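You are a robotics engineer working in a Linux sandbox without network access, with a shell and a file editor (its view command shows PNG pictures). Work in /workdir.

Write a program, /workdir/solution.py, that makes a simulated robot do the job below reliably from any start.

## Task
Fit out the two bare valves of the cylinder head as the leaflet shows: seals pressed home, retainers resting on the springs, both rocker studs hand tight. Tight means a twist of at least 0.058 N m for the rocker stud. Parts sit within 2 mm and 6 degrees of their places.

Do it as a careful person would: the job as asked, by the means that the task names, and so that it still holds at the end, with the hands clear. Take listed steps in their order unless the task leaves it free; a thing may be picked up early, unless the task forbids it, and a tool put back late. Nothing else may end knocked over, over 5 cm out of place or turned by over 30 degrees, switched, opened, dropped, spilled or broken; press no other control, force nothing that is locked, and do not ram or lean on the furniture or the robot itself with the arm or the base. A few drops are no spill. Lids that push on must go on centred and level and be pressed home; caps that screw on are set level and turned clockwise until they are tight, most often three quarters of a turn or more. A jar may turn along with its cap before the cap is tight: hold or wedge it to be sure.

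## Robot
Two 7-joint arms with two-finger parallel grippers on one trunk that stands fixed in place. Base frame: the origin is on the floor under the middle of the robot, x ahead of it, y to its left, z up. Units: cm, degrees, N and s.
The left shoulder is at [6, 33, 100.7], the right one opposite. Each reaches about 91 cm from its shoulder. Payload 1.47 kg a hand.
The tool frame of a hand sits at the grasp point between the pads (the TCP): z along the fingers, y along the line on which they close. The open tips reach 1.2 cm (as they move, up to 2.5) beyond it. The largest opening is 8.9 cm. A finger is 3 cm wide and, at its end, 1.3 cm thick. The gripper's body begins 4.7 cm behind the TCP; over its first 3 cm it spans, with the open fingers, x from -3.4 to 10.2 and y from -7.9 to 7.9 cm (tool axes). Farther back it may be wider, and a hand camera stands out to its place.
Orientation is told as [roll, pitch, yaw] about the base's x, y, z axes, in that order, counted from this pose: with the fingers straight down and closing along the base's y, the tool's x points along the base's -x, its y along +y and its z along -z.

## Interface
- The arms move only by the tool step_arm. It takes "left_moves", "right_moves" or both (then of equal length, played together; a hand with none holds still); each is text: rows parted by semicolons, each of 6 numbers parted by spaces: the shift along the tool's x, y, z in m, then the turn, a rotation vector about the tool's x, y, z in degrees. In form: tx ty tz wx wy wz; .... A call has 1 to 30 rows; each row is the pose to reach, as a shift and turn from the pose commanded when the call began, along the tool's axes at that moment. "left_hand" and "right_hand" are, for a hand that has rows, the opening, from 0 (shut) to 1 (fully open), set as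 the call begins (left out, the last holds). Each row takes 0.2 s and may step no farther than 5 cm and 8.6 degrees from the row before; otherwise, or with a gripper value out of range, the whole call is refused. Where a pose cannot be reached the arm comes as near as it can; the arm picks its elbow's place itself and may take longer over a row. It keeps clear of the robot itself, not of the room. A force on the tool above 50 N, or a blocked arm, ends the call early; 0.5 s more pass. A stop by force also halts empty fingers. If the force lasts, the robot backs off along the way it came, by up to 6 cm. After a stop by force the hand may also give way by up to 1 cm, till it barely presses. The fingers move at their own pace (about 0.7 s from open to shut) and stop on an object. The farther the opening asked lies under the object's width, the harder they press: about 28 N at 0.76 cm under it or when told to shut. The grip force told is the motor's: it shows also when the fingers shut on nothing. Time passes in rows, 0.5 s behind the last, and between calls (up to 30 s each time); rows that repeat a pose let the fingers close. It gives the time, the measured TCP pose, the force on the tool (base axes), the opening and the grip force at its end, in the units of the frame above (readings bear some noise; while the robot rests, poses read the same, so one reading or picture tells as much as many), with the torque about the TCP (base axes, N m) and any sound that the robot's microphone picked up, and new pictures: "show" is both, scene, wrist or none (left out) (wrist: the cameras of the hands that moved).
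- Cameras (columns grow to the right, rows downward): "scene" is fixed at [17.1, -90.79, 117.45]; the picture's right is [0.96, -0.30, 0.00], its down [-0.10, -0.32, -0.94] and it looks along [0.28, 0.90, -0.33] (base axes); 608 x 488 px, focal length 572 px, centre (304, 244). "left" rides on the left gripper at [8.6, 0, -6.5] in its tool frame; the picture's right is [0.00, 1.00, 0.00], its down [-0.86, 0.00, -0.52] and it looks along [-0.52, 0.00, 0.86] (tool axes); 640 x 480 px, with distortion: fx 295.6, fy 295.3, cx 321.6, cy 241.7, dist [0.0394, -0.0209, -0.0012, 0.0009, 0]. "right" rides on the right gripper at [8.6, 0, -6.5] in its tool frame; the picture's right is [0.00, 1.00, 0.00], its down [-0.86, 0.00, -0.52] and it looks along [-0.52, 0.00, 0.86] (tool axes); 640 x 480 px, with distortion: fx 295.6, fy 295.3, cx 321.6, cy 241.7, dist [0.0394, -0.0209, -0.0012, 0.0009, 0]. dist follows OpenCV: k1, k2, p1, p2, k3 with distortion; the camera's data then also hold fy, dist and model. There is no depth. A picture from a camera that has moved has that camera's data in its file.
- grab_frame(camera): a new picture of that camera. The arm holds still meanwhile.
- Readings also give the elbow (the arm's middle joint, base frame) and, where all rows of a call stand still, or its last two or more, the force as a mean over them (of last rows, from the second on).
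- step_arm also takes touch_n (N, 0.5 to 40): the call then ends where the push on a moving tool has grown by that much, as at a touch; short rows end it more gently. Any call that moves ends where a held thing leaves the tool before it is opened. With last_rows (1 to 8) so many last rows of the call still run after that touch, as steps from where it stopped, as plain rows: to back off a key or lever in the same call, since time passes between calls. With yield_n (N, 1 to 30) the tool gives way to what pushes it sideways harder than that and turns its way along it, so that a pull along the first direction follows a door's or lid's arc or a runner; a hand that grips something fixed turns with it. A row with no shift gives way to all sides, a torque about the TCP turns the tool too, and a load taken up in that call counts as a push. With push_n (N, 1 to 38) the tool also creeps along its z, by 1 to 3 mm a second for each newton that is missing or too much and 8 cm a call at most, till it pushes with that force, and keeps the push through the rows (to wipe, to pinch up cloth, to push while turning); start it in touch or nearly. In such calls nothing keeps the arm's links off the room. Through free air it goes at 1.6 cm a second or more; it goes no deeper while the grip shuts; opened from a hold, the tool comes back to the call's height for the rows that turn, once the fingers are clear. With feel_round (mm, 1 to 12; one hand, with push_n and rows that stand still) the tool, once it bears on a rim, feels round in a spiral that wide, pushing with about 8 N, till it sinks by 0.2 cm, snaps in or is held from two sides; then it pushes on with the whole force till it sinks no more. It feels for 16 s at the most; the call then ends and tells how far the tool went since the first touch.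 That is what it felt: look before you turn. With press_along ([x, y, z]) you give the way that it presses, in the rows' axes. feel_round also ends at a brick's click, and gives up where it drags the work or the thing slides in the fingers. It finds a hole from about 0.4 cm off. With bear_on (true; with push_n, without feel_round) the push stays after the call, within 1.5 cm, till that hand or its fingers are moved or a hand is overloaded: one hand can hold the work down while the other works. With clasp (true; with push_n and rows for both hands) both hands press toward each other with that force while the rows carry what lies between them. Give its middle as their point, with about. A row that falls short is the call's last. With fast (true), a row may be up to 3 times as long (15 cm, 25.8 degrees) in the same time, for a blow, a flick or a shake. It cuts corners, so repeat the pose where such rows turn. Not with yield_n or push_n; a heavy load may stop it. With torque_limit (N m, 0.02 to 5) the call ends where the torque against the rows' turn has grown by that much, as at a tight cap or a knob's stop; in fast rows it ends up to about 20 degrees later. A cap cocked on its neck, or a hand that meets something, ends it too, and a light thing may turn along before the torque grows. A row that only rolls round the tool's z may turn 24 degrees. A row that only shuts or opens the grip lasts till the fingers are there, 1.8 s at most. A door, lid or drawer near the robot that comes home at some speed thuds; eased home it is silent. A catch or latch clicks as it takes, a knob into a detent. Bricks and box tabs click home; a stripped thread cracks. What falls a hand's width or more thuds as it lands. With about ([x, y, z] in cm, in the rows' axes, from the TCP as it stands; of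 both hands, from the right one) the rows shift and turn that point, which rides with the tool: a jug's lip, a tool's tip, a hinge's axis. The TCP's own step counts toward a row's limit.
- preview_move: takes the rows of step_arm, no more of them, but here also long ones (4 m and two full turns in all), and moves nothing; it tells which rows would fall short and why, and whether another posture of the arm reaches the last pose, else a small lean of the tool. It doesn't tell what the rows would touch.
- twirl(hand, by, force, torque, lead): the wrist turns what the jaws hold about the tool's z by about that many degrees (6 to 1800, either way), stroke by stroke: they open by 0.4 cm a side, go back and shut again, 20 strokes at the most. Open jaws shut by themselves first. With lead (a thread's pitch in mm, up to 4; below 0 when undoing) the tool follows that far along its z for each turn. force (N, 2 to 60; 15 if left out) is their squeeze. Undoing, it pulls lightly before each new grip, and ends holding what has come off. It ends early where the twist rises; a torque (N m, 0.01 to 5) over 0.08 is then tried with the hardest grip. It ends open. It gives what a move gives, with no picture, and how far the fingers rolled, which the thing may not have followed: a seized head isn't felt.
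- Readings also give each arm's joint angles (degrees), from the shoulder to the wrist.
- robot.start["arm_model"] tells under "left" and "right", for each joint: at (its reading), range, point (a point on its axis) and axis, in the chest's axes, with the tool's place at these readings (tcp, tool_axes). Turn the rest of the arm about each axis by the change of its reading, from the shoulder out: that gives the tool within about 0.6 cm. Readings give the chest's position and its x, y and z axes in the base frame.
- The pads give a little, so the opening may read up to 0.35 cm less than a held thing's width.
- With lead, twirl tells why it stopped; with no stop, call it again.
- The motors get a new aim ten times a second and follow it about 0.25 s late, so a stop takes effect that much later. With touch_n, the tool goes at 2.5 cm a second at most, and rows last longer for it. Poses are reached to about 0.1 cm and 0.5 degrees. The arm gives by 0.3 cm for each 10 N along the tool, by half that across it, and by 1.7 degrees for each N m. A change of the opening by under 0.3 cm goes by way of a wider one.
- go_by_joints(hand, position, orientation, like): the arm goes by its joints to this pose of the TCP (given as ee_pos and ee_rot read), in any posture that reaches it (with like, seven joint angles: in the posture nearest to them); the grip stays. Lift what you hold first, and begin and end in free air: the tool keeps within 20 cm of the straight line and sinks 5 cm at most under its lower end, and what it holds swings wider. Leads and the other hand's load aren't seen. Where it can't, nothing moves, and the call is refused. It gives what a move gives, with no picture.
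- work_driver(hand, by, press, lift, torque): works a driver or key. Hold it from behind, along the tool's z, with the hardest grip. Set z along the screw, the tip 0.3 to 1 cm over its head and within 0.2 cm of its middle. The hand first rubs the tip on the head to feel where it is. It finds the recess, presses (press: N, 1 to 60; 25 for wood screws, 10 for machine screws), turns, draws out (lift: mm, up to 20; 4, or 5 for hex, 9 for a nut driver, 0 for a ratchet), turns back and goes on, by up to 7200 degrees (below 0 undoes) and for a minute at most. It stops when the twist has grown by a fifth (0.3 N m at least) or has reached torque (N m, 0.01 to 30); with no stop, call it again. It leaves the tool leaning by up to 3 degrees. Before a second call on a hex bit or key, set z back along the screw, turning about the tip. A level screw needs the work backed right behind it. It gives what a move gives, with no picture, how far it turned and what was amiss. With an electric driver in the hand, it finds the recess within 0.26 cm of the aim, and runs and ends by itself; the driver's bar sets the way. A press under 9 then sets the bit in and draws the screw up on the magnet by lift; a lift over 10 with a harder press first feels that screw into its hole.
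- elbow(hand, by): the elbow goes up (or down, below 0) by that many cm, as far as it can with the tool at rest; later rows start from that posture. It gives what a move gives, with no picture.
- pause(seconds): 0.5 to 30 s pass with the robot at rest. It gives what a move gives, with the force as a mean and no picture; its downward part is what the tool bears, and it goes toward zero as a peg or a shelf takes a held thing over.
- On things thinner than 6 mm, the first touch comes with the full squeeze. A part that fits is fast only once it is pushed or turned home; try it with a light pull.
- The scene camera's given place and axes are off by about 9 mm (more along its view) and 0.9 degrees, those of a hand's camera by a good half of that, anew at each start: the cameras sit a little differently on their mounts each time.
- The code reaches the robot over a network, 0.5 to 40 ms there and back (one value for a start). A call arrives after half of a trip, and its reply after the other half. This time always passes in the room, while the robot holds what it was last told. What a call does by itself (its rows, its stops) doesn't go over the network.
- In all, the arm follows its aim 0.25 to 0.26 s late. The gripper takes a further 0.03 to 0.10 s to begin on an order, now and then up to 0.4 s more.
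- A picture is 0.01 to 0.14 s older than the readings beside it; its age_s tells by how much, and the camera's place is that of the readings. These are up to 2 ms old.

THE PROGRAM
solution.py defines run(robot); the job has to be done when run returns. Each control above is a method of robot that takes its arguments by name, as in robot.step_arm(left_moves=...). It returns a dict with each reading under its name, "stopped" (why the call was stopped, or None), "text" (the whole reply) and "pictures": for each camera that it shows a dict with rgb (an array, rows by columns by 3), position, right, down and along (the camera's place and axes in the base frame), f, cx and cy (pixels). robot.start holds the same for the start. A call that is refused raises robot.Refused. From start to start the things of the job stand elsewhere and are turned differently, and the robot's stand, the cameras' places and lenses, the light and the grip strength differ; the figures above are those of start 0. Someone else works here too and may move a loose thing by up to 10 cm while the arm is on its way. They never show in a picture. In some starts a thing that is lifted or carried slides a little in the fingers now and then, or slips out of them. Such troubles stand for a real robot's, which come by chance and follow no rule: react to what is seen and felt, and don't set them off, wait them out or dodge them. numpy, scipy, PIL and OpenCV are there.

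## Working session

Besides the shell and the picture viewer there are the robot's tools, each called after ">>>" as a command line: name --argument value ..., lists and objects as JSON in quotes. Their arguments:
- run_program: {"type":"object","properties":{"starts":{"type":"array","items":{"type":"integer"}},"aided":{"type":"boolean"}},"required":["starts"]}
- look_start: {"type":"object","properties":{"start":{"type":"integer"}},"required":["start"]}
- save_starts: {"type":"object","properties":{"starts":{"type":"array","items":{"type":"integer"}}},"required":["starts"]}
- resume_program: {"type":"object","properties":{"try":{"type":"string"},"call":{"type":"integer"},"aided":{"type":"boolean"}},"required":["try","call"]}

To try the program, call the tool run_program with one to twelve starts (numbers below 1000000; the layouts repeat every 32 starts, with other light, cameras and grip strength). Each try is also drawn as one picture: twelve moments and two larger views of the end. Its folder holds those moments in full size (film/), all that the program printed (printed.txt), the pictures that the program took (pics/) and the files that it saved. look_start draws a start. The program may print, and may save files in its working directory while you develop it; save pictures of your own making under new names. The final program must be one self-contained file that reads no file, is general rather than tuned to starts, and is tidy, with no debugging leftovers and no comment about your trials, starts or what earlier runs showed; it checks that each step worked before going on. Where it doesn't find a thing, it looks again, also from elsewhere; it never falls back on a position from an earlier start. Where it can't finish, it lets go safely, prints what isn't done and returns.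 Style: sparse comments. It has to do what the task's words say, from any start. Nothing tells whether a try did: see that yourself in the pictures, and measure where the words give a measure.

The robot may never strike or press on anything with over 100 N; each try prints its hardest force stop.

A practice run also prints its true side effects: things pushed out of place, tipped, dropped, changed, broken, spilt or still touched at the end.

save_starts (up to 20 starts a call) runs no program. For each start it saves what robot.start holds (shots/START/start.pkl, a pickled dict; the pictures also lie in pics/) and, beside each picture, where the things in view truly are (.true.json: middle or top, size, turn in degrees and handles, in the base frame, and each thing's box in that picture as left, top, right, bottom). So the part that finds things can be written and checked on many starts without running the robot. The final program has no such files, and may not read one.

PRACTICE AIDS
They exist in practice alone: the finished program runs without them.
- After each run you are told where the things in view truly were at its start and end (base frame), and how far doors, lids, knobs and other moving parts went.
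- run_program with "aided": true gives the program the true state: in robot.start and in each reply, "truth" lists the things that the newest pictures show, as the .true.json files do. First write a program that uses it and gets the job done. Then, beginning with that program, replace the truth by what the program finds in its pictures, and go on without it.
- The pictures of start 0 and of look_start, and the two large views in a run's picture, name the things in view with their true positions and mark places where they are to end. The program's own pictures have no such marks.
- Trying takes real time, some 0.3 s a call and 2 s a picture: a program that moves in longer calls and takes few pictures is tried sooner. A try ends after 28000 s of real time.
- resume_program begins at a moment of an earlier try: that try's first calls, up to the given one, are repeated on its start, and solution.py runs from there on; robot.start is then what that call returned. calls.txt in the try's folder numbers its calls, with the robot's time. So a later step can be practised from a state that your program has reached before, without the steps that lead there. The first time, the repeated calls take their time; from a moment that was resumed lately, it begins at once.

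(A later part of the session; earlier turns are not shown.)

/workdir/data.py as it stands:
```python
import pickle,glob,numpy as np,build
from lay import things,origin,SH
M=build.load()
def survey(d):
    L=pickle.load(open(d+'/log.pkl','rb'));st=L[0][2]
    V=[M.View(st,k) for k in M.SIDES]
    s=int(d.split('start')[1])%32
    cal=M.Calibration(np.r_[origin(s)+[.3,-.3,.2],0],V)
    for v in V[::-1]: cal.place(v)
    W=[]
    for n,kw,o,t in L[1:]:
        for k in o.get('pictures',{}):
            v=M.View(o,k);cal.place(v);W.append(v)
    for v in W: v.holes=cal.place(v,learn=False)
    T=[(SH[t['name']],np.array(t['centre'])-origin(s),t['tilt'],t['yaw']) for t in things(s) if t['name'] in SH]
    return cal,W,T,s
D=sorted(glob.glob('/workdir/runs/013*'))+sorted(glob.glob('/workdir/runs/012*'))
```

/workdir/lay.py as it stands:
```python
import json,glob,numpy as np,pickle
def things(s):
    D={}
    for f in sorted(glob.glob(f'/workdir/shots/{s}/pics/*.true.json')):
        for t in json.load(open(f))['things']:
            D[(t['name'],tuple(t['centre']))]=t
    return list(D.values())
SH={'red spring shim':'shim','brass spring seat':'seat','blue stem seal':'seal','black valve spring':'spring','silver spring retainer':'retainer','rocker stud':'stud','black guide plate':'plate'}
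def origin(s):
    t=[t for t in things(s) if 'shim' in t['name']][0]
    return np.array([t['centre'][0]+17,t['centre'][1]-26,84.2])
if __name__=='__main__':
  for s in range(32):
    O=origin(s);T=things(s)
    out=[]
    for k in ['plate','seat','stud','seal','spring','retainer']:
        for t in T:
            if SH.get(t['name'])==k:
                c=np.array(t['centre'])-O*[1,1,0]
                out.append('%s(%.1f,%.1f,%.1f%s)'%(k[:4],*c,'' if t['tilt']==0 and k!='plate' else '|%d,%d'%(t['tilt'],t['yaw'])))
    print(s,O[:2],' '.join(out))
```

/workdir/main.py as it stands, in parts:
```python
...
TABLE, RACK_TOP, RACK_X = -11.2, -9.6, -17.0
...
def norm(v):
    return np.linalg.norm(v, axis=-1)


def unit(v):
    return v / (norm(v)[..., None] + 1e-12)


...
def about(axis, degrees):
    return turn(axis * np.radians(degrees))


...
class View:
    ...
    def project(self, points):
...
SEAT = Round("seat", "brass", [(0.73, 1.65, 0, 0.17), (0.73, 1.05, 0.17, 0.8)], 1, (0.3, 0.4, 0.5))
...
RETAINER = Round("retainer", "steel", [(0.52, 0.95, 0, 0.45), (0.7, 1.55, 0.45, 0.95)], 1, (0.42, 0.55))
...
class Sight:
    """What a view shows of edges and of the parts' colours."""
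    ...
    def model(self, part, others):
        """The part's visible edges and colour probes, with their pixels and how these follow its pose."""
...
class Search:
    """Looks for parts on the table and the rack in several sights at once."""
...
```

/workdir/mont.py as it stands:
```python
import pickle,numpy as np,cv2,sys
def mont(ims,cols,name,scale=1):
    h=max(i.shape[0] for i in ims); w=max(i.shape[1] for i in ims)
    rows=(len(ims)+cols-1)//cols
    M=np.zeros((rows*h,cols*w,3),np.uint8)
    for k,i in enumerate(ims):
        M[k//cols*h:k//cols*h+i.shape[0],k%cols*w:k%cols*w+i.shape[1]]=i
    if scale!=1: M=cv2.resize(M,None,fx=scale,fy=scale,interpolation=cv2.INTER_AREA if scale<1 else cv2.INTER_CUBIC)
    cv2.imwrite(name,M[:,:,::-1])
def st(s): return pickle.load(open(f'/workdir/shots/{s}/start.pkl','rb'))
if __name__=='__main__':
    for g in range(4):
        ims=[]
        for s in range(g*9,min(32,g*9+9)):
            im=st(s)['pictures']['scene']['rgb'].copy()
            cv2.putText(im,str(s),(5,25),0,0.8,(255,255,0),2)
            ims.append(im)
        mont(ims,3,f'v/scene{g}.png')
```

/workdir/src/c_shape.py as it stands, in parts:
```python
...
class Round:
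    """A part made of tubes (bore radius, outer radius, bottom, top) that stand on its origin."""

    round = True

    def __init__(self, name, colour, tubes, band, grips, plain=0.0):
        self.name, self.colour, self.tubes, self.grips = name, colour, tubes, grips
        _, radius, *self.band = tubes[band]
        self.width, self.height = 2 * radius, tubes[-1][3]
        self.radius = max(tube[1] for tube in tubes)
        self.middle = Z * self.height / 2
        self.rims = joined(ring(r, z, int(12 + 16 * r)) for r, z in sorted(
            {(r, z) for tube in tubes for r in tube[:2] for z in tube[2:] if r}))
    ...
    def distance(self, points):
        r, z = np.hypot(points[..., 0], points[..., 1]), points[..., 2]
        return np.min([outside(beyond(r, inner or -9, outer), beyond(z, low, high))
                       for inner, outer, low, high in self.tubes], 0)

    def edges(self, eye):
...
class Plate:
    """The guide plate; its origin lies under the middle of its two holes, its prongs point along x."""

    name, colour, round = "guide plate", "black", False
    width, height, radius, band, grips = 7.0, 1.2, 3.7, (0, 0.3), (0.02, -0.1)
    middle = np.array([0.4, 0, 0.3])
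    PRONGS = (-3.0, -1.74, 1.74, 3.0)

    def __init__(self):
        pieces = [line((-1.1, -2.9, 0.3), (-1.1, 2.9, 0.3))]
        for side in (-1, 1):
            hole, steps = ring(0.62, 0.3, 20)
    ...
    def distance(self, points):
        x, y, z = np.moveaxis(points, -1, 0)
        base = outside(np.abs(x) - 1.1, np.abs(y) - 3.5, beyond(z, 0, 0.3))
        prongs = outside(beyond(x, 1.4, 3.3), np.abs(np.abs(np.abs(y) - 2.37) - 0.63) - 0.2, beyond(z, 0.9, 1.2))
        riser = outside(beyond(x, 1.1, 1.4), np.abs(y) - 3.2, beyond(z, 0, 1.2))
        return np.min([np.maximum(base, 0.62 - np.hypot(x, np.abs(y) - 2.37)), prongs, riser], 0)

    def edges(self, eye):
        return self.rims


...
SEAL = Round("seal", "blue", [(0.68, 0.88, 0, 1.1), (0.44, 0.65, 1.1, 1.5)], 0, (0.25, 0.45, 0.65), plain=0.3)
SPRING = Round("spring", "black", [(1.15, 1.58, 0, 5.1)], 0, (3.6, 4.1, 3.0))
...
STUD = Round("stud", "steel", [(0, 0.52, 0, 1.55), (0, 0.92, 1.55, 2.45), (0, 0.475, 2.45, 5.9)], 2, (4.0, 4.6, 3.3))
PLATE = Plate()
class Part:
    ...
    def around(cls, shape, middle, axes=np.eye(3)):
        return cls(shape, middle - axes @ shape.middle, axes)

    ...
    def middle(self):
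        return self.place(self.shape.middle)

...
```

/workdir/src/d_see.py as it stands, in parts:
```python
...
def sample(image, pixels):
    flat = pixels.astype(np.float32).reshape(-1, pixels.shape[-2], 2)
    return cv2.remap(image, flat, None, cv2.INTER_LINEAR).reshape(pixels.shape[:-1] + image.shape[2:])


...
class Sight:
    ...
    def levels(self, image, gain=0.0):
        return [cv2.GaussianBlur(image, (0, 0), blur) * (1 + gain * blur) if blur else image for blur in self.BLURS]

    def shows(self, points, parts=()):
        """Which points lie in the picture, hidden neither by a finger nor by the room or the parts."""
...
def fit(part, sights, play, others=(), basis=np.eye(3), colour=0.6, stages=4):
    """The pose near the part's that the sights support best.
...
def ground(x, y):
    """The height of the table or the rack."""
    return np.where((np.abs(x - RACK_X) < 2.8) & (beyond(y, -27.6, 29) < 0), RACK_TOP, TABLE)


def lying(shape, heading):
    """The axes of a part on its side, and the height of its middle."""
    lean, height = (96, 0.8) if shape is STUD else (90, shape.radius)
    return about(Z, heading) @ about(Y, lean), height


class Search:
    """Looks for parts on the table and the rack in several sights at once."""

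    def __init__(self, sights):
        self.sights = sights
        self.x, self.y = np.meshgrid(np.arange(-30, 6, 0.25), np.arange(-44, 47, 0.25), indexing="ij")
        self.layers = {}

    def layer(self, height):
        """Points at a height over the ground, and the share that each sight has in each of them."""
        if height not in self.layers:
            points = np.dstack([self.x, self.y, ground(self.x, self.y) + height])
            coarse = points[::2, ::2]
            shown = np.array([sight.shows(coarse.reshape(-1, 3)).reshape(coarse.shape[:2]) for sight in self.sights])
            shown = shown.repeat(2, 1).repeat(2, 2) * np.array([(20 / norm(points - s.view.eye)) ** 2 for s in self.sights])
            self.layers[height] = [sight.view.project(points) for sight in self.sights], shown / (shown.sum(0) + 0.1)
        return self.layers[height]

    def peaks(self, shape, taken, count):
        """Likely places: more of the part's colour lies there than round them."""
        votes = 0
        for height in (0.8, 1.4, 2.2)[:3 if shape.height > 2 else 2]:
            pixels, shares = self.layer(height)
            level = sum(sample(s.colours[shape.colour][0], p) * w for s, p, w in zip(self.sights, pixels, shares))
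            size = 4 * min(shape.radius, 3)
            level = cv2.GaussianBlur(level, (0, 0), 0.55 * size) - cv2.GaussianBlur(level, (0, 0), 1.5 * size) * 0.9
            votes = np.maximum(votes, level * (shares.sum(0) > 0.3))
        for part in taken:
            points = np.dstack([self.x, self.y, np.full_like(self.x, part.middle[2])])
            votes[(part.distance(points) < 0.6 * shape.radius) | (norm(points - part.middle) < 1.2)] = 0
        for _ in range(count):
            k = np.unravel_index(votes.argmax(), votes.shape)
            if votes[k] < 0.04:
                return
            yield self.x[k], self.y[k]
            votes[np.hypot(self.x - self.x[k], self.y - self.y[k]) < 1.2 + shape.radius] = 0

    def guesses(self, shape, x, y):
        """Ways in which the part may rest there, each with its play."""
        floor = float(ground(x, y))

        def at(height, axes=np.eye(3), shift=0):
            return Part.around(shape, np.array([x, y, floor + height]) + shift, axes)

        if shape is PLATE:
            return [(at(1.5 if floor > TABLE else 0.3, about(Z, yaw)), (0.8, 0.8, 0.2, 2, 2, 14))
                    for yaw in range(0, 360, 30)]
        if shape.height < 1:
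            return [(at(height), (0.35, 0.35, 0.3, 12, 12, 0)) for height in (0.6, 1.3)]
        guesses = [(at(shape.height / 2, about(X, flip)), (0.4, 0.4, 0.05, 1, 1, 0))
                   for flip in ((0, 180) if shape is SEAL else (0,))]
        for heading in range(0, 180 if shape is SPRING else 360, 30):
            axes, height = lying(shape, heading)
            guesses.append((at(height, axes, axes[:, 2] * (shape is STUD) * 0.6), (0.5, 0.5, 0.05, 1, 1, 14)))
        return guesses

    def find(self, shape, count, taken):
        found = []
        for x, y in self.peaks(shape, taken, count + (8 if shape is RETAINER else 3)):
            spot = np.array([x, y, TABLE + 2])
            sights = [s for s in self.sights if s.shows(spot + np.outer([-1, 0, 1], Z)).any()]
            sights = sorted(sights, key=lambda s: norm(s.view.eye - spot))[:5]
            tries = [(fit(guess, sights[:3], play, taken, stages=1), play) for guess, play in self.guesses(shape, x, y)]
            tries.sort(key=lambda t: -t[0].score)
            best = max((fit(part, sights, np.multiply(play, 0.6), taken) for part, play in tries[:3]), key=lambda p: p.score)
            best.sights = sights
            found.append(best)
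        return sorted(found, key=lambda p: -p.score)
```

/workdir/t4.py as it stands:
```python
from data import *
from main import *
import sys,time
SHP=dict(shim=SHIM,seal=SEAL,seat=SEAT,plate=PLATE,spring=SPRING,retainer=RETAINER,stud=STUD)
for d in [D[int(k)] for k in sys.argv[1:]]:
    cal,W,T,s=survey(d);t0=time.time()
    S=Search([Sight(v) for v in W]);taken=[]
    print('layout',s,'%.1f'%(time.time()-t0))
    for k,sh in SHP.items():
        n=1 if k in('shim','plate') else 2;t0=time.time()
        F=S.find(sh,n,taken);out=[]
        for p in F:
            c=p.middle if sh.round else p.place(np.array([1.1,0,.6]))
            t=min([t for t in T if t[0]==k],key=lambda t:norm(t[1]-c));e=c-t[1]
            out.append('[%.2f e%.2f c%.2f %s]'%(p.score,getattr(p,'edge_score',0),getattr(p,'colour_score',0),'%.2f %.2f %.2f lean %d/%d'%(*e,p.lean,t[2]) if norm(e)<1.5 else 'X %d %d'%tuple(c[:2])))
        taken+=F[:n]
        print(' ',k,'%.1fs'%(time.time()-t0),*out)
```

```bash
cd /workdir; python3 - <<'E'
s=open('src/d_see.py').read()
a=s.index("class Search:")
s=s[:a]+'''class Search:
    """Looks for parts on the table and the rack in several sights at once."""

    def __init__(self, sights):
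        self.sights = sights
        self.x, self.y = np.meshgrid(np.arange(-28, 8, 0.25), np.arange(-44, 47, 0.25), indexing="ij")
        self.layers = [self.layer(height) for height in (0.9, 1.6)]

    def layer(self, height):
        """Maps of the colours and of the edges at a height over the ground, as a mean of the sights."""
        points = np.dstack([self.x, self.y, ground(self.x, self.y) + height])
        coarse = points[::4, ::4] + [0.4, 0.4, 0]
        maps, total = {}, 0.1
        for sight in self.sights:
            shown = sight.shows(coarse.reshape(-1, 3)).reshape(coarse.shape[:2]).repeat(4, 0).repeat(4, 1)
            share, pixels = shown * (20 / norm(points - sight.view.eye)) ** 2, sight.view.project(points)
            heading = unit(sight.view.project(points + 0.1 * X) - pixels) @ [1, 1j]
            seen = {name: sample(levels[0], pixels) for name, levels in sight.colours.items()}
            seen["edges"] = sample(sight.edges[1], pixels) @ [1, -1j] * heading ** 2
            maps = {name: maps.get(name, 0) + share * values for name, values in seen.items()}
            total = total + share
        return {name: values / total * (total > 0.15) for name, values in maps.items()}

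    def peaks(self, shape, taken, count):
        """Likely places: more of the part's colour lies there than round them, or a disc's rim."""
        votes, size = 0, 4 * min(shape.radius, 3)
        offsets = np.arange(-9, 10)[:, None] + 1j * np.arange(-9, 10) + 1e-6
        rim = np.exp(-(np.abs(offsets) - size) ** 2) * (np.abs(offsets) / offsets) ** 2
        for maps in self.layers:
            colour = maps[shape.colour]
            level = cv2.GaussianBlur(colour, (0, 0), 0.55 * size) - 0.9 * cv2.GaussianBlur(colour, (0, 0), 1.5 * size)
            if shape.height < 1:
                level += 2 * (cv2.filter2D(maps["edges"].real, -1, rim.real)
                              - cv2.filter2D(maps["edges"].imag, -1, rim.imag)) / np.abs(rim).sum()
            votes = np.maximum(votes, level)
        for part in taken:
            points = np.dstack([self.x, self.y, np.full_like(self.x, part.middle[2])])
            votes[(part.distance(points) < 0.5 * shape.radius) | (norm(points - part.middle) < 1.2)] = 0
        for _ in range(count):
            k = np.unravel_index(votes.argmax(), votes.shape)
            if votes[k] < 0.05:
                return
            yield self.x[k], self.y[k]
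            votes[np.hypot(self.x - self.x[k], self.y - self.y[k]) < 1 + shape.radius] = 0

    @staticmethod
    def guesses(shape, x, y):
        """Ways in which the part may rest there, each with its play."""
        floor = float(ground(x, y))

        def at(height, axes=np.eye(3), shift=0):
            return Part.around(shape, np.array([x, y, floor + height]) + shift, axes)

        if shape is PLATE:
            return [(at(1.5 if floor > TABLE else 0.3, about(Z, yaw)), (0.8, 0.8, 0.2, 2, 2, 14))
                    for yaw in range(0, 360, 30)]
        if shape.height < 1:
            return [(at(height), (0.35, 0.35, 0.3, 14, 14, 0)) for height in (0.6, 1.3)]
        guesses = [(at(shape.height / 2, about(X, flip)), (0.4, 0.4, 0.05, 1, 1, 0))
                   for flip in ((0, 180) if shape is SEAL else (0,))]
        for heading in range(0, 180 if shape is SPRING else 360, 45 if shape is SEAL else 30):
            axes, height = lying(shape, heading)
            play = (0.3, 0.3, 0.2, 18, 18, 22) if shape is SEAL else (0.5, 0.5, 0.05, 1, 1, 14)
            guesses.append((at(height, axes, axes[:, 2] * (shape is STUD) * 0.6), play))
        return guesses

    def find(self, shape, count, taken):
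        """Up to so many parts of the shape, apart from those already taken."""
        found = []
        for x, y in self.peaks(shape, taken, count + 4):
            spot = np.array([x, y, ground(x, y) + 1])
            if any(norm(spot - part.middle) < shape.radius + 1 for part in found if part.score > shape.sure):
                continue
            sights = sorted((s for s in self.sights if s.shows(spot[None])[0]), key=lambda s: norm(s.view.eye - spot))[:5]
            tries = [(fit(guess, sights[:3], play, taken, stages=1), play) for guess, play in self.guesses(shape, x, y)]
            tries.sort(key=lambda t: -t[0].score)
            found.append(max((fit(part, sights, np.multiply(play, 0.6), taken) for part, play in tries[:3]),
                             key=lambda part: part.score))
            if sum(part.score > shape.sure for part in found) == count + 10:
                break
        found.sort(key=lambda part: -part.score)
        return [part for k, part in enumerate(found)
                if all(norm(part.middle - other.middle) > 1.5 * shape.radius for other in found[:k])]


'''
open('src/d_see.py','w').write(s)
s=open('src/c_shape.py').read()
s=s.replace("    round = True\n","    round, sure = True, 0.6\n").replace('name, colour, round = "guide plate", "black", False','name, colour, round, sure = "guide plate", "black", False, 0.6')
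open('src/c_shape.py','w').write(s)
s=open('t4.py').read()
s=s.replace("taken+=F[:n]","taken+=[p for p in F[:n] if p.score>.45]").replace("for p in F:","for p in F[:n+1]:").replace("print(' ',k,'%.1fs'%(time.time()-t0),*out)","print(s,k,'%.1fs'%(time.time()-t0),*out)").replace("    print('layout',s,'%.1f'%(time.time()-t0))\n","")
s=s.replace("'%.2f %.2f %.2f lean %d/%d'","'%.2f %.2f %.2f l%d/%d'")
open('t4.py','w').write(s)
E
export OMP_NUM_THREADS=1 OPENBLAS_NUM_THREADS=1; (python3 t4.py 0 1 2 3 4 5 6 > o1.txt &) ; sleep 3; python3 t4.py 7 8 9 10 11 12 13 > o2.txt; sleep 15; cat o1.txt o2.txt | sort -s -k2,2 | grep -v "shim\|plate"; cat o1.txt o2.txt | grep "plate"| cut -c1-110
```

```text
0 retainer 1.4s [0.48 e0.41 c0.10 0.04 -0.02 -0.01 l6/0] [0.29 e0.14 c0.25 X -23 3] [0.29 e0.10 c0.31 0.77 0.01 0.26 l5/25]
5 retainer 1.5s [0.59 e0.44 c0.25 0.03 -0.04 0.00 l2/0] [0.46 e0.38 c0.13 -0.00 0.05 -0.02 l3/0] [0.40 e0.31 c0.16 X -26 -15]
11 retainer 0.9s [0.53 e0.43 c0.17 0.05 0.01 0.06 l7/0] [0.48 e0.23 c0.42 0.43 0.46 -0.94 l9/0] [0.34 e0.09 c0.42 X 7 32]
12 retainer 1.6s [0.63 e0.33 c0.49 X -16 15] [0.55 e0.43 c0.20 0.05 -0.00 -0.04 l7/0] [0.52 e0.26 c0.43 X -17 4]
13 retainer 0.9s [0.49 e0.26 c0.38 0.31 0.49 -1.04 l9/0] [0.48 e0.46 c0.03 -0.02 0.02 -0.20 l4/0] [0.35 e0.15 c0.35 X -11 1]
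15 retainer 1.5s [0.54 e0.27 c0.45 X -16 16] [0.44 e0.41 c0.05 0.10 0.02 0.00 l8/0] [0.38 e0.39 c-0.01 -0.02 0.02 0.32 l0/4]
16 retainer 1.4s [0.56 e0.41 c0.25 0.04 0.10 -0.07 l8/0] [0.51 e0.30 c0.35 X -16 21] [0.47 e0.42 c0.09 0.05 0.27 0.20 l10/28]
23 retainer 1.3s [0.56 e0.42 c0.24 0.09 0.10 0.07 l10/0] [0.55 e0.44 c0.17 0.09 0.10 0.04 l9/0] [0.44 e0.24 c0.34 X -17 4]
24 retainer 1.5s [0.56 e0.41 c0.27 0.10 0.04 -0.19 l6/0] [0.47 e0.39 c0.14 0.05 -0.02 0.11 l8/0] [0.22 e0.13 c0.15 X -15 -24]
26 retainer 1.8s [0.54 e0.41 c0.21 0.09 0.02 0.06 l10/0] [0.37 e0.37 c-0.01 0.03 0.27 0.14 l12/26] [0.25 e0.11 c0.24 X -15 -23]
28 retainer 1.1s [0.59 e0.43 c0.27 0.15 -0.01 -0.15 l10/0] [0.36 e0.08 c0.47 X 7 -31] [0.30 e0.11 c0.31 0.83 -0.33 0.04 l4/26]
30 retainer 1.3s [0.72 e0.33 c0.66 X -16 16] [0.51 e0.31 c0.34 0.26 0.31 -0.87 l9/0] [0.49 e0.41 c0.13 0.03 0.06 -0.09 l8/0]
27 retainer 1.1s [0.62 e0.38 c0.41 0.15 -0.01 -0.28 l15/0] [0.48 e0.37 c0.19 0.00 -0.18 0.50 l12/24] [0.31 e0.13 c0.30 X -4 -29]
31 retainer 1.1s [0.64 e0.26 c0.64 X -12 8] [0.53 e0.42 c0.18 0.06 -0.01 -0.28 l6/0] [0.47 e0.39 c0.12 0.03 -0.11 0.09 l9/6]
0 seal 4.1s [0.84 e0.50 c0.57 0.04 -0.00 0.06 l0/0] [0.78 e0.48 c0.51 0.08 0.03 0.04 l0/0] [0.55 e0.43 c0.20 X -8 -19]
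5 seal 4.4s [0.89 e0.51 c0.63 -0.01 0.00 0.06 l0/0] [0.82 e0.45 c0.62 0.05 -0.01 0.05 l0/0] [0.44 e0.31 c0.22 X -8 19]
11 seal 4.7s [0.80 e0.43 c0.61 0.04 -0.03 0.07 l0/0] [0.80 e0.48 c0.53 -0.03 0.02 0.07 l0/0] [0.56 e0.20 c0.60 X -7 19]
12 seal 4.6s [0.85 e0.48 c0.61 0.03 0.05 0.09 l0/0] [0.84 e0.47 c0.60 0.03 -0.03 0.07 l0/0] [0.50 e0.36 c0.24 X -8 -19]
13 seal 4.1s [0.90 e0.52 c0.63 0.01 0.04 0.08 l0/0] [0.86 e0.51 c0.59 -0.02 0.05 0.07 l0/0] [0.51 e0.34 c0.27 X -8 -19]
15 seal 4.6s [0.77 e0.44 c0.56 0.05 -0.00 0.10 l0/0] [0.74 e0.42 c0.53 -0.05 -0.05 -0.14 l64/62] [0.52 e0.37 c0.24 X -8 19]
16 seal 4.7s [0.86 e0.44 c0.68 0.04 0.03 0.06 l0/0] [0.78 e0.42 c0.59 -0.01 0.05 0.07 l0/0] [0.50 e0.37 c0.22 X -8 -19]
23 seal 4.8s [0.80 e0.44 c0.59 0.08 0.06 0.06 l0/0] [0.67 e0.36 c0.52 -0.00 -0.01 0.18 l82/90] [0.55 e0.33 c0.37 X -8 19]
24 seal 4.5s [0.80 e0.43 c0.62 0.10 0.01 0.06 l1/0] [0.54 e0.46 c0.14 0.02 -0.04 0.03 l0/180] [0.54 e0.16 c0.63 X -7 19]
26 seal 5.3s [0.87 e0.50 c0.61 -0.05 0.03 0.08 l0/0] [0.62 e0.44 c0.30 X -8 -19] [0.50 e0.28 c0.36 0.00 0.09 -0.09 l87/90]
28 seal 4.5s [0.80 e0.46 c0.56 -0.06 -0.07 0.06 l0/0] [0.60 e0.34 c0.44 -0.01 -0.04 0.09 l0/0] [0.57 e0.30 c0.44 X -8 19]
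30 seal 4.5s [0.89 e0.50 c0.64 -0.06 -0.00 0.07 l0/0] [0.85 e0.48 c0.62 0.07 0.01 0.07 l0/0] [0.49 e0.31 c0.31 X -8 19]
27 seal 4.6s [0.87 e0.52 c0.59 0.01 0.03 0.07 l0/0] [0.83 e0.49 c0.57 0.00 0.04 0.07 l0/0] [0.57 e0.38 c0.32 X -8 19]
31 seal 4.2s [0.84 e0.50 c0.55 0.07 -0.07 0.07 l0/0] [0.62 e0.37 c0.43 0.12 -0.09 -0.02 l77/90] [0.54 e0.20 c0.57 X -8 19]
0 seat 1.2s [0.27 e0.27 c0.00 X -17 -11] [0.27 e0.27 c0.00 X -17 -4] [0.23 e0.23 c0.00 X -21 23]
5 seat 1.7s [0.29 e0.29 c0.00 X -16 -4] [0.28 e0.28 c0.00 X -16 -9] [0.20 e0.20 c0.00 X -10 27]
11 seat 1.3s [0.28 e0.28 c0.00 X -16 -4] [0.27 e0.27 c0.00 X -16 -9] [0.24 e0.24 c0.00 X -25 -6]
12 seat 1.6s [0.33 e0.33 c0.00 X -17 16] [0.28 e0.28 c0.00 X -17 -11] [0.28 e0.28 c0.00 X -16 -4]
13 seat 1.2s [0.29 e0.29 c0.00 X -16 -9] [0.28 e0.28 c0.00 X -16 -4] [0.27 e0.27 c0.00 X -23 12]
15 seat 1.6s [0.28 e0.28 c0.00 X -16 -2] [0.26 e0.26 c0.00 X -16 16] [0.26 e0.26 c0.00 X -16 -9]
16 seat 1.5s [0.27 e0.27 c0.00 X -17 -2] [0.26 e0.26 c0.00 X -16 -9] [0.22 e0.22 c0.00 X -6 -25]
23 seat 1.4s [0.29 e0.29 c0.00 X -16 -4] [0.26 e0.26 c0.00 X -22 -16] [0.25 e0.25 c0.00 X -16 -9]
24 seat 1.2s [0.29 e0.29 c0.00 X -16 -4] [0.29 e0.29 c0.00 X -16 -15] [0.27 e0.27 c0.00 X -22 10]
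26 seat 1.7s [0.30 e0.30 c0.00 X -16 -2] [0.27 e0.27 c0.00 X -16 -9] [0.25 e0.25 c0.00 X -23 12]
28 seat 1.6s [0.29 e0.29 c0.00 X -16 -9] [0.23 e0.23 c0.00 X -23 22] [0.22 e0.22 c0.00 X -16 -14]
30 seat 1.4s [0.30 e0.30 c0.00 X -16 -4] [0.29 e0.29 c0.00 X -16 -9] [0.24 e0.24 c0.00 X -24 15]
27 seat 1.1s [0.30 e0.30 c0.00 X -24 -14] [0.30 e0.30 c0.00 X -16 -4] [0.28 e0.28 c0.00 X -16 -11]
31 seat 2.1s [0.30 e0.30 c0.00 X -16 -9] [0.30 e0.30 c0.00 X -23 -12] [0.27 e0.27 c0.00 X -16 -2]
0 spring 4.8s [0.93 e0.58 c0.58 0.03 0.00 0.05 l0/0] [0.82 e0.53 c0.49 0.08 0.05 0.02 l0/0] [0.30 e0.20 c0.17 X -14 -22]
5 spring 4.7s [0.79 e0.51 c0.48 0.05 0.04 0.02 l0/0] [0.63 e0.36 c0.46 -0.15 0.01 0.06 l90/90] [0.34 e0.16 c0.31 X -15 -22]
11 spring 6.3s [0.80 e0.55 c0.42 -0.01 0.05 0.03 l0/0] [0.79 e0.49 c0.50 0.07 0.05 0.04 l0/0] [0.54 e0.39 c0.25 X 7 30]
12 spring 5.5s [0.93 e0.59 c0.56 -0.00 -0.01 0.05 l0/0] [0.90 e0.56 c0.58 -0.01 0.00 0.06 l0/0] [0.33 e0.03 c0.51 X -7 0]
13 spring 5.3s [0.87 e0.56 c0.51 0.00 0.03 0.04 l0/0] [0.86 e0.54 c0.54 -0.00 0.05 0.03 l0/0] [0.51 e0.42 c0.14 X 7 30]
15 spring 5.2s [0.79 e0.53 c0.44 0.08 0.05 0.05 l0/0] [0.74 e0.48 c0.45 0.06 0.01 0.04 l0/0] [0.41 e0.29 c0.21 X -15 -23]
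16 spring 5.0s [0.82 e0.50 c0.53 0.02 0.07 0.08 l0/0] [0.81 e0.52 c0.48 0.03 0.05 0.03 l0/0] [0.35 e0.26 c0.16 X -15 -21]
23 spring 5.5s [0.79 e0.54 c0.43 0.06 -0.01 0.08 l0/0] [0.78 e0.51 c0.45 -0.05 0.04 0.03 l0/0] [0.57 e0.42 c0.25 X 7 30]
24 spring 5.8s [0.84 e0.56 c0.46 0.02 -0.01 0.04 l0/0] [0.81 e0.54 c0.45 0.06 -0.01 0.01 l0/0] [0.36 e0.28 c0.14 X -15 -23]
26 spring 5.1s [0.91 e0.55 c0.61 0.07 0.05 0.01 l0/0] [0.85 e0.55 c0.50 -0.03 0.02 0.05 l0/0] [0.59 e0.43 c0.26 X 7 30]
28 spring 5.5s [0.83 e0.50 c0.56 0.02 0.02 0.03 l0/0] [0.67 e0.48 c0.32 0.06 -0.04 0.02 l0/0] [0.56 e0.41 c0.24 X 7 30]
30 spring 4.1s [0.84 e0.54 c0.50 0.02 0.03 0.06 l0/0] [0.83 e0.52 c0.52 0.02 -0.00 0.08 l0/0] [0.59 e0.46 c0.23 X 7 30]
27 spring 4.7s [0.85 e0.57 c0.47 -0.02 -0.01 0.04 l0/0] [0.81 e0.52 c0.48 0.04 -0.06 0.03 l0/0] [0.38 e0.14 c0.41 X -16 -21]
31 spring 4.1s [0.84 e0.56 c0.46 0.04 -0.08 0.04 l0/0] [0.65 e0.37 c0.47 -0.01 -0.08 0.06 l89/90] [0.30 e0.25 c0.10 X -17 -2]
0 stud 9.7s [0.74 e0.41 c0.55 0.06 0.01 0.03 l0/0] [0.63 e0.35 c0.46 0.13 -0.00 -0.06 l95/96] [0.35 e0.15 c0.33 X -28 -12]
5 stud 11.7s [0.80 e0.39 c0.69 -0.09 -0.00 0.05 l0/0] [0.72 e0.36 c0.59 -0.08 0.05 0.05 l0/0] [0.50 e0.24 c0.44 X 4 -31]
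11 stud 9.0s [0.71 e0.33 c0.63 -0.05 0.11 0.06 l0/0] [0.56 e0.28 c0.47 0.15 -0.03 -0.06 l95/96] [0.35 e0.18 c0.28 X 5 31]
12 stud 13.2s [0.72 e0.36 c0.60 0.05 0.10 0.07 l0/0] [0.68 e0.34 c0.57 -0.17 -0.04 -0.02 l95/96] [0.59 e0.25 c0.56 X -7 0]
13 stud 8.3s [0.82 e0.39 c0.73 -0.07 0.03 0.04 l0/0] [0.76 e0.35 c0.69 -0.17 0.08 -0.04 l95/96] [0.31 e0.16 c0.25 X -14 18]
15 stud 9.5s [0.75 e0.34 c0.69 0.06 0.06 0.06 l0/0] [0.71 e0.35 c0.61 0.05 0.04 0.06 l0/0] [0.31 e0.11 c0.33 X -28 -34]
16 stud 10.1s [0.79 e0.39 c0.67 -0.00 -0.02 0.05 l0/0] [0.68 e0.32 c0.60 -0.09 0.07 0.06 l0/0] [0.37 e0.17 c0.33 X -28 8]
23 stud 9.7s [0.75 e0.41 c0.56 -0.04 -0.04 0.06 l0/0] [0.58 e0.28 c0.50 0.14 0.01 -0.03 l95/96] [0.37 e0.17 c0.33 X -28 34]
24 stud 12.0s [0.80 e0.39 c0.68 -0.01 0.07 0.03 l0/0] [0.71 e0.33 c0.64 0.05 0.05 0.04 l0/0] [0.32 e0.13 c0.32 X -28 -8]
26 stud 10.4s [0.81 e0.36 c0.76 -0.09 -0.00 0.07 l0/0] [0.77 e0.41 c0.60 0.03 0.03 0.04 l0/0] [0.32 e0.12 c0.33 X -28 -26]
28 stud 9.1s [0.72 e0.41 c0.52 -0.02 0.02 0.04 l0/0] [0.66 e0.34 c0.53 0.05 -0.03 0.04 l0/0] [0.35 e0.09 c0.42 X 8 31]
30 stud 9.2s [0.84 e0.38 c0.76 -0.01 0.01 0.05 l0/0] [0.78 e0.41 c0.62 0.02 0.00 0.05 l0/0] [0.66 e0.22 c0.74 X 1 -29]
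27 stud 9.2s [0.84 e0.39 c0.76 0.02 0.07 0.05 l0/0] [0.72 e0.35 c0.63 -0.06 -0.04 0.09 l0/0] [0.25 e0.09 c0.27 X -28 -34]
31 stud 8.8s [0.82 e0.39 c0.71 0.03 0.01 0.03 l0/0] [0.67 e0.35 c0.54 0.05 0.07 0.05 l0/0] [0.38 e0.04 c0.57 X -8 7]
0 plate 4.0s [0.97 e0.65 c0.53 0.00 -0.01 -0.14 l0/0] [0.33 e0.15 c0.30 X -30 13]
5 plate 4.1s [1.01 e0.62 c0.65 0.02 -0.02 -0.09 l0/0] [0.31 e0.11 c0.34 X -9 26]
11 plate 5.1s [0.82 e0.50 c0.52 -0.04 0.04 -0.14 l0/0] [0.44 e0.38 c0.09 X 9 30]
12 plate 3.6s [0.80 e0.49 c0.52 0.02 0.04 -0.06 l0/0] [0.42 e0.09 c0.54 X 9 -31]
13 plate 3.8s [0.87 e0.57 c0.50 -0.06 0.05 -0.12 l0/0] [0.38 e0.24 c0.24 X -10 0]
15 plate 3.1s [0.96 e0.61 c0.58 0.08 0.08 -0.04 l0/0] [0.46 e0.20 c0.44 X -11 -16]
16 plate 3.8s [0.81 e0.52 c0.47 -0.02 0.07 0.07 l2/0] [0.35 e0.10 c0.43 X -10 -13]
23 plate 4.3s [0.86 e0.56 c0.50 -0.04 -0.04 -0.11 l0/0] [0.33 e0.15 c0.30 X 8 30]
24 plate 3.0s [0.96 e0.63 c0.56 -0.03 0.02 -0.16 l0/0] [0.40 e0.15 c0.41 X -21 -17]
26 plate 4.2s [0.93 e0.59 c0.56 0.02 0.03 -0.15 l0/0] [0.33 e0.10 c0.38 X -9 28]
28 plate 4.0s [0.86 e0.53 c0.56 0.11 -0.08 -0.14 l0/0] [0.30 e0.15 c0.25 X -30 -2]
30 plate 3.7s [0.92 e0.61 c0.51 -0.02 0.02 -0.14 l0/0] [0.48 e0.33 c0.25 X 8 -30]
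27 plate 3.7s [0.93 e0.59 c0.56 0.05 0.00 -0.08 l0/0] [0.53 e0.36 c0.28 X 9 -30]
31 plate 4.2s [1.07 e0.68 c0.65 0.01 -0.08 -0.19 l0/0] [0.39 e0.11 c0.46 X -10 7]
```

```bash
cd /workdir; cat > ov.py <<'E'
import cv2,numpy as np
def overlay(sight,part,others=(),half=2.6,size=260,label='',dots=True):
    v=sight.view;c=v.project(part.middle);r=half*295/((part.middle-v.eye)@v.axes[:,2])
    k=size/2/r;A=np.array([[k,0,size/2-k*c[0]],[0,k,size/2-k*c[1]]])
    im=cv2.warpAffine(v.rgb,A,(size,size),flags=cv2.INTER_CUBIC)
    im=np.clip(im.astype(float)*(230/max(np.percentile(im,99),60)),0,255).astype('u1')
    m=sight.model(part,others) if dots else None
    if m is not None:
        for p in m[0][:len(m[2])]@A[:,:2].T+A[:,2]: cv2.circle(im,tuple(np.int32(p*16)),12,(0,255,0),-1,cv2.LINE_AA,4)
    cv2.putText(im,label,(2,12),0,.45,(255,255,0),1)
    return im
E
cat > t5.py <<'E'
from data import *
from main import *
from ov import overlay
from mont import mont
cal,W,T,s=survey(D[0])
SS=[Sight(v) for v in W];S=Search(SS)
ims=[]
for k,sh in (('retainer',RETAINER),('seat',SEAT)):
    t=[t for t in T if t[0]==k and t[2]==0][0]
    p=Part.around(sh,t[1]-[0,0,.025 if k=='retainer' else 0])
    for g in sorted([g for g in SS if g.shows(p.middle[None]+Z*.6)[0]],key=lambda g:norm(g.view.eye-p.middle))[:3]:
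        ims+= [overlay(g,p),overlay(g,p,dots=False)]
mont(ims,6,'v/a.png')
m=S.layers[1];size=6.6
offsets = np.arange(-9, 10)[:, None] + 1j * np.arange(-9, 10) + 1e-6
rim = np.exp(-(np.abs(offsets) - size) ** 2) * (np.abs(offsets) / offsets) ** 2
e=(cv2.filter2D(m["edges"].real, -1, rim.real)- cv2.filter2D(m["edges"].imag, -1, rim.imag)) / np.abs(rim).sum()
mont([np.dstack([np.clip(a,0,1)*255]*3).astype('u1') for a in (m['brass'],m['steel'],e*2+.5,m['edges'].real+.5)],2,'v/b.png',2)
E
python3 t5.py
```

```text
(no output)
```

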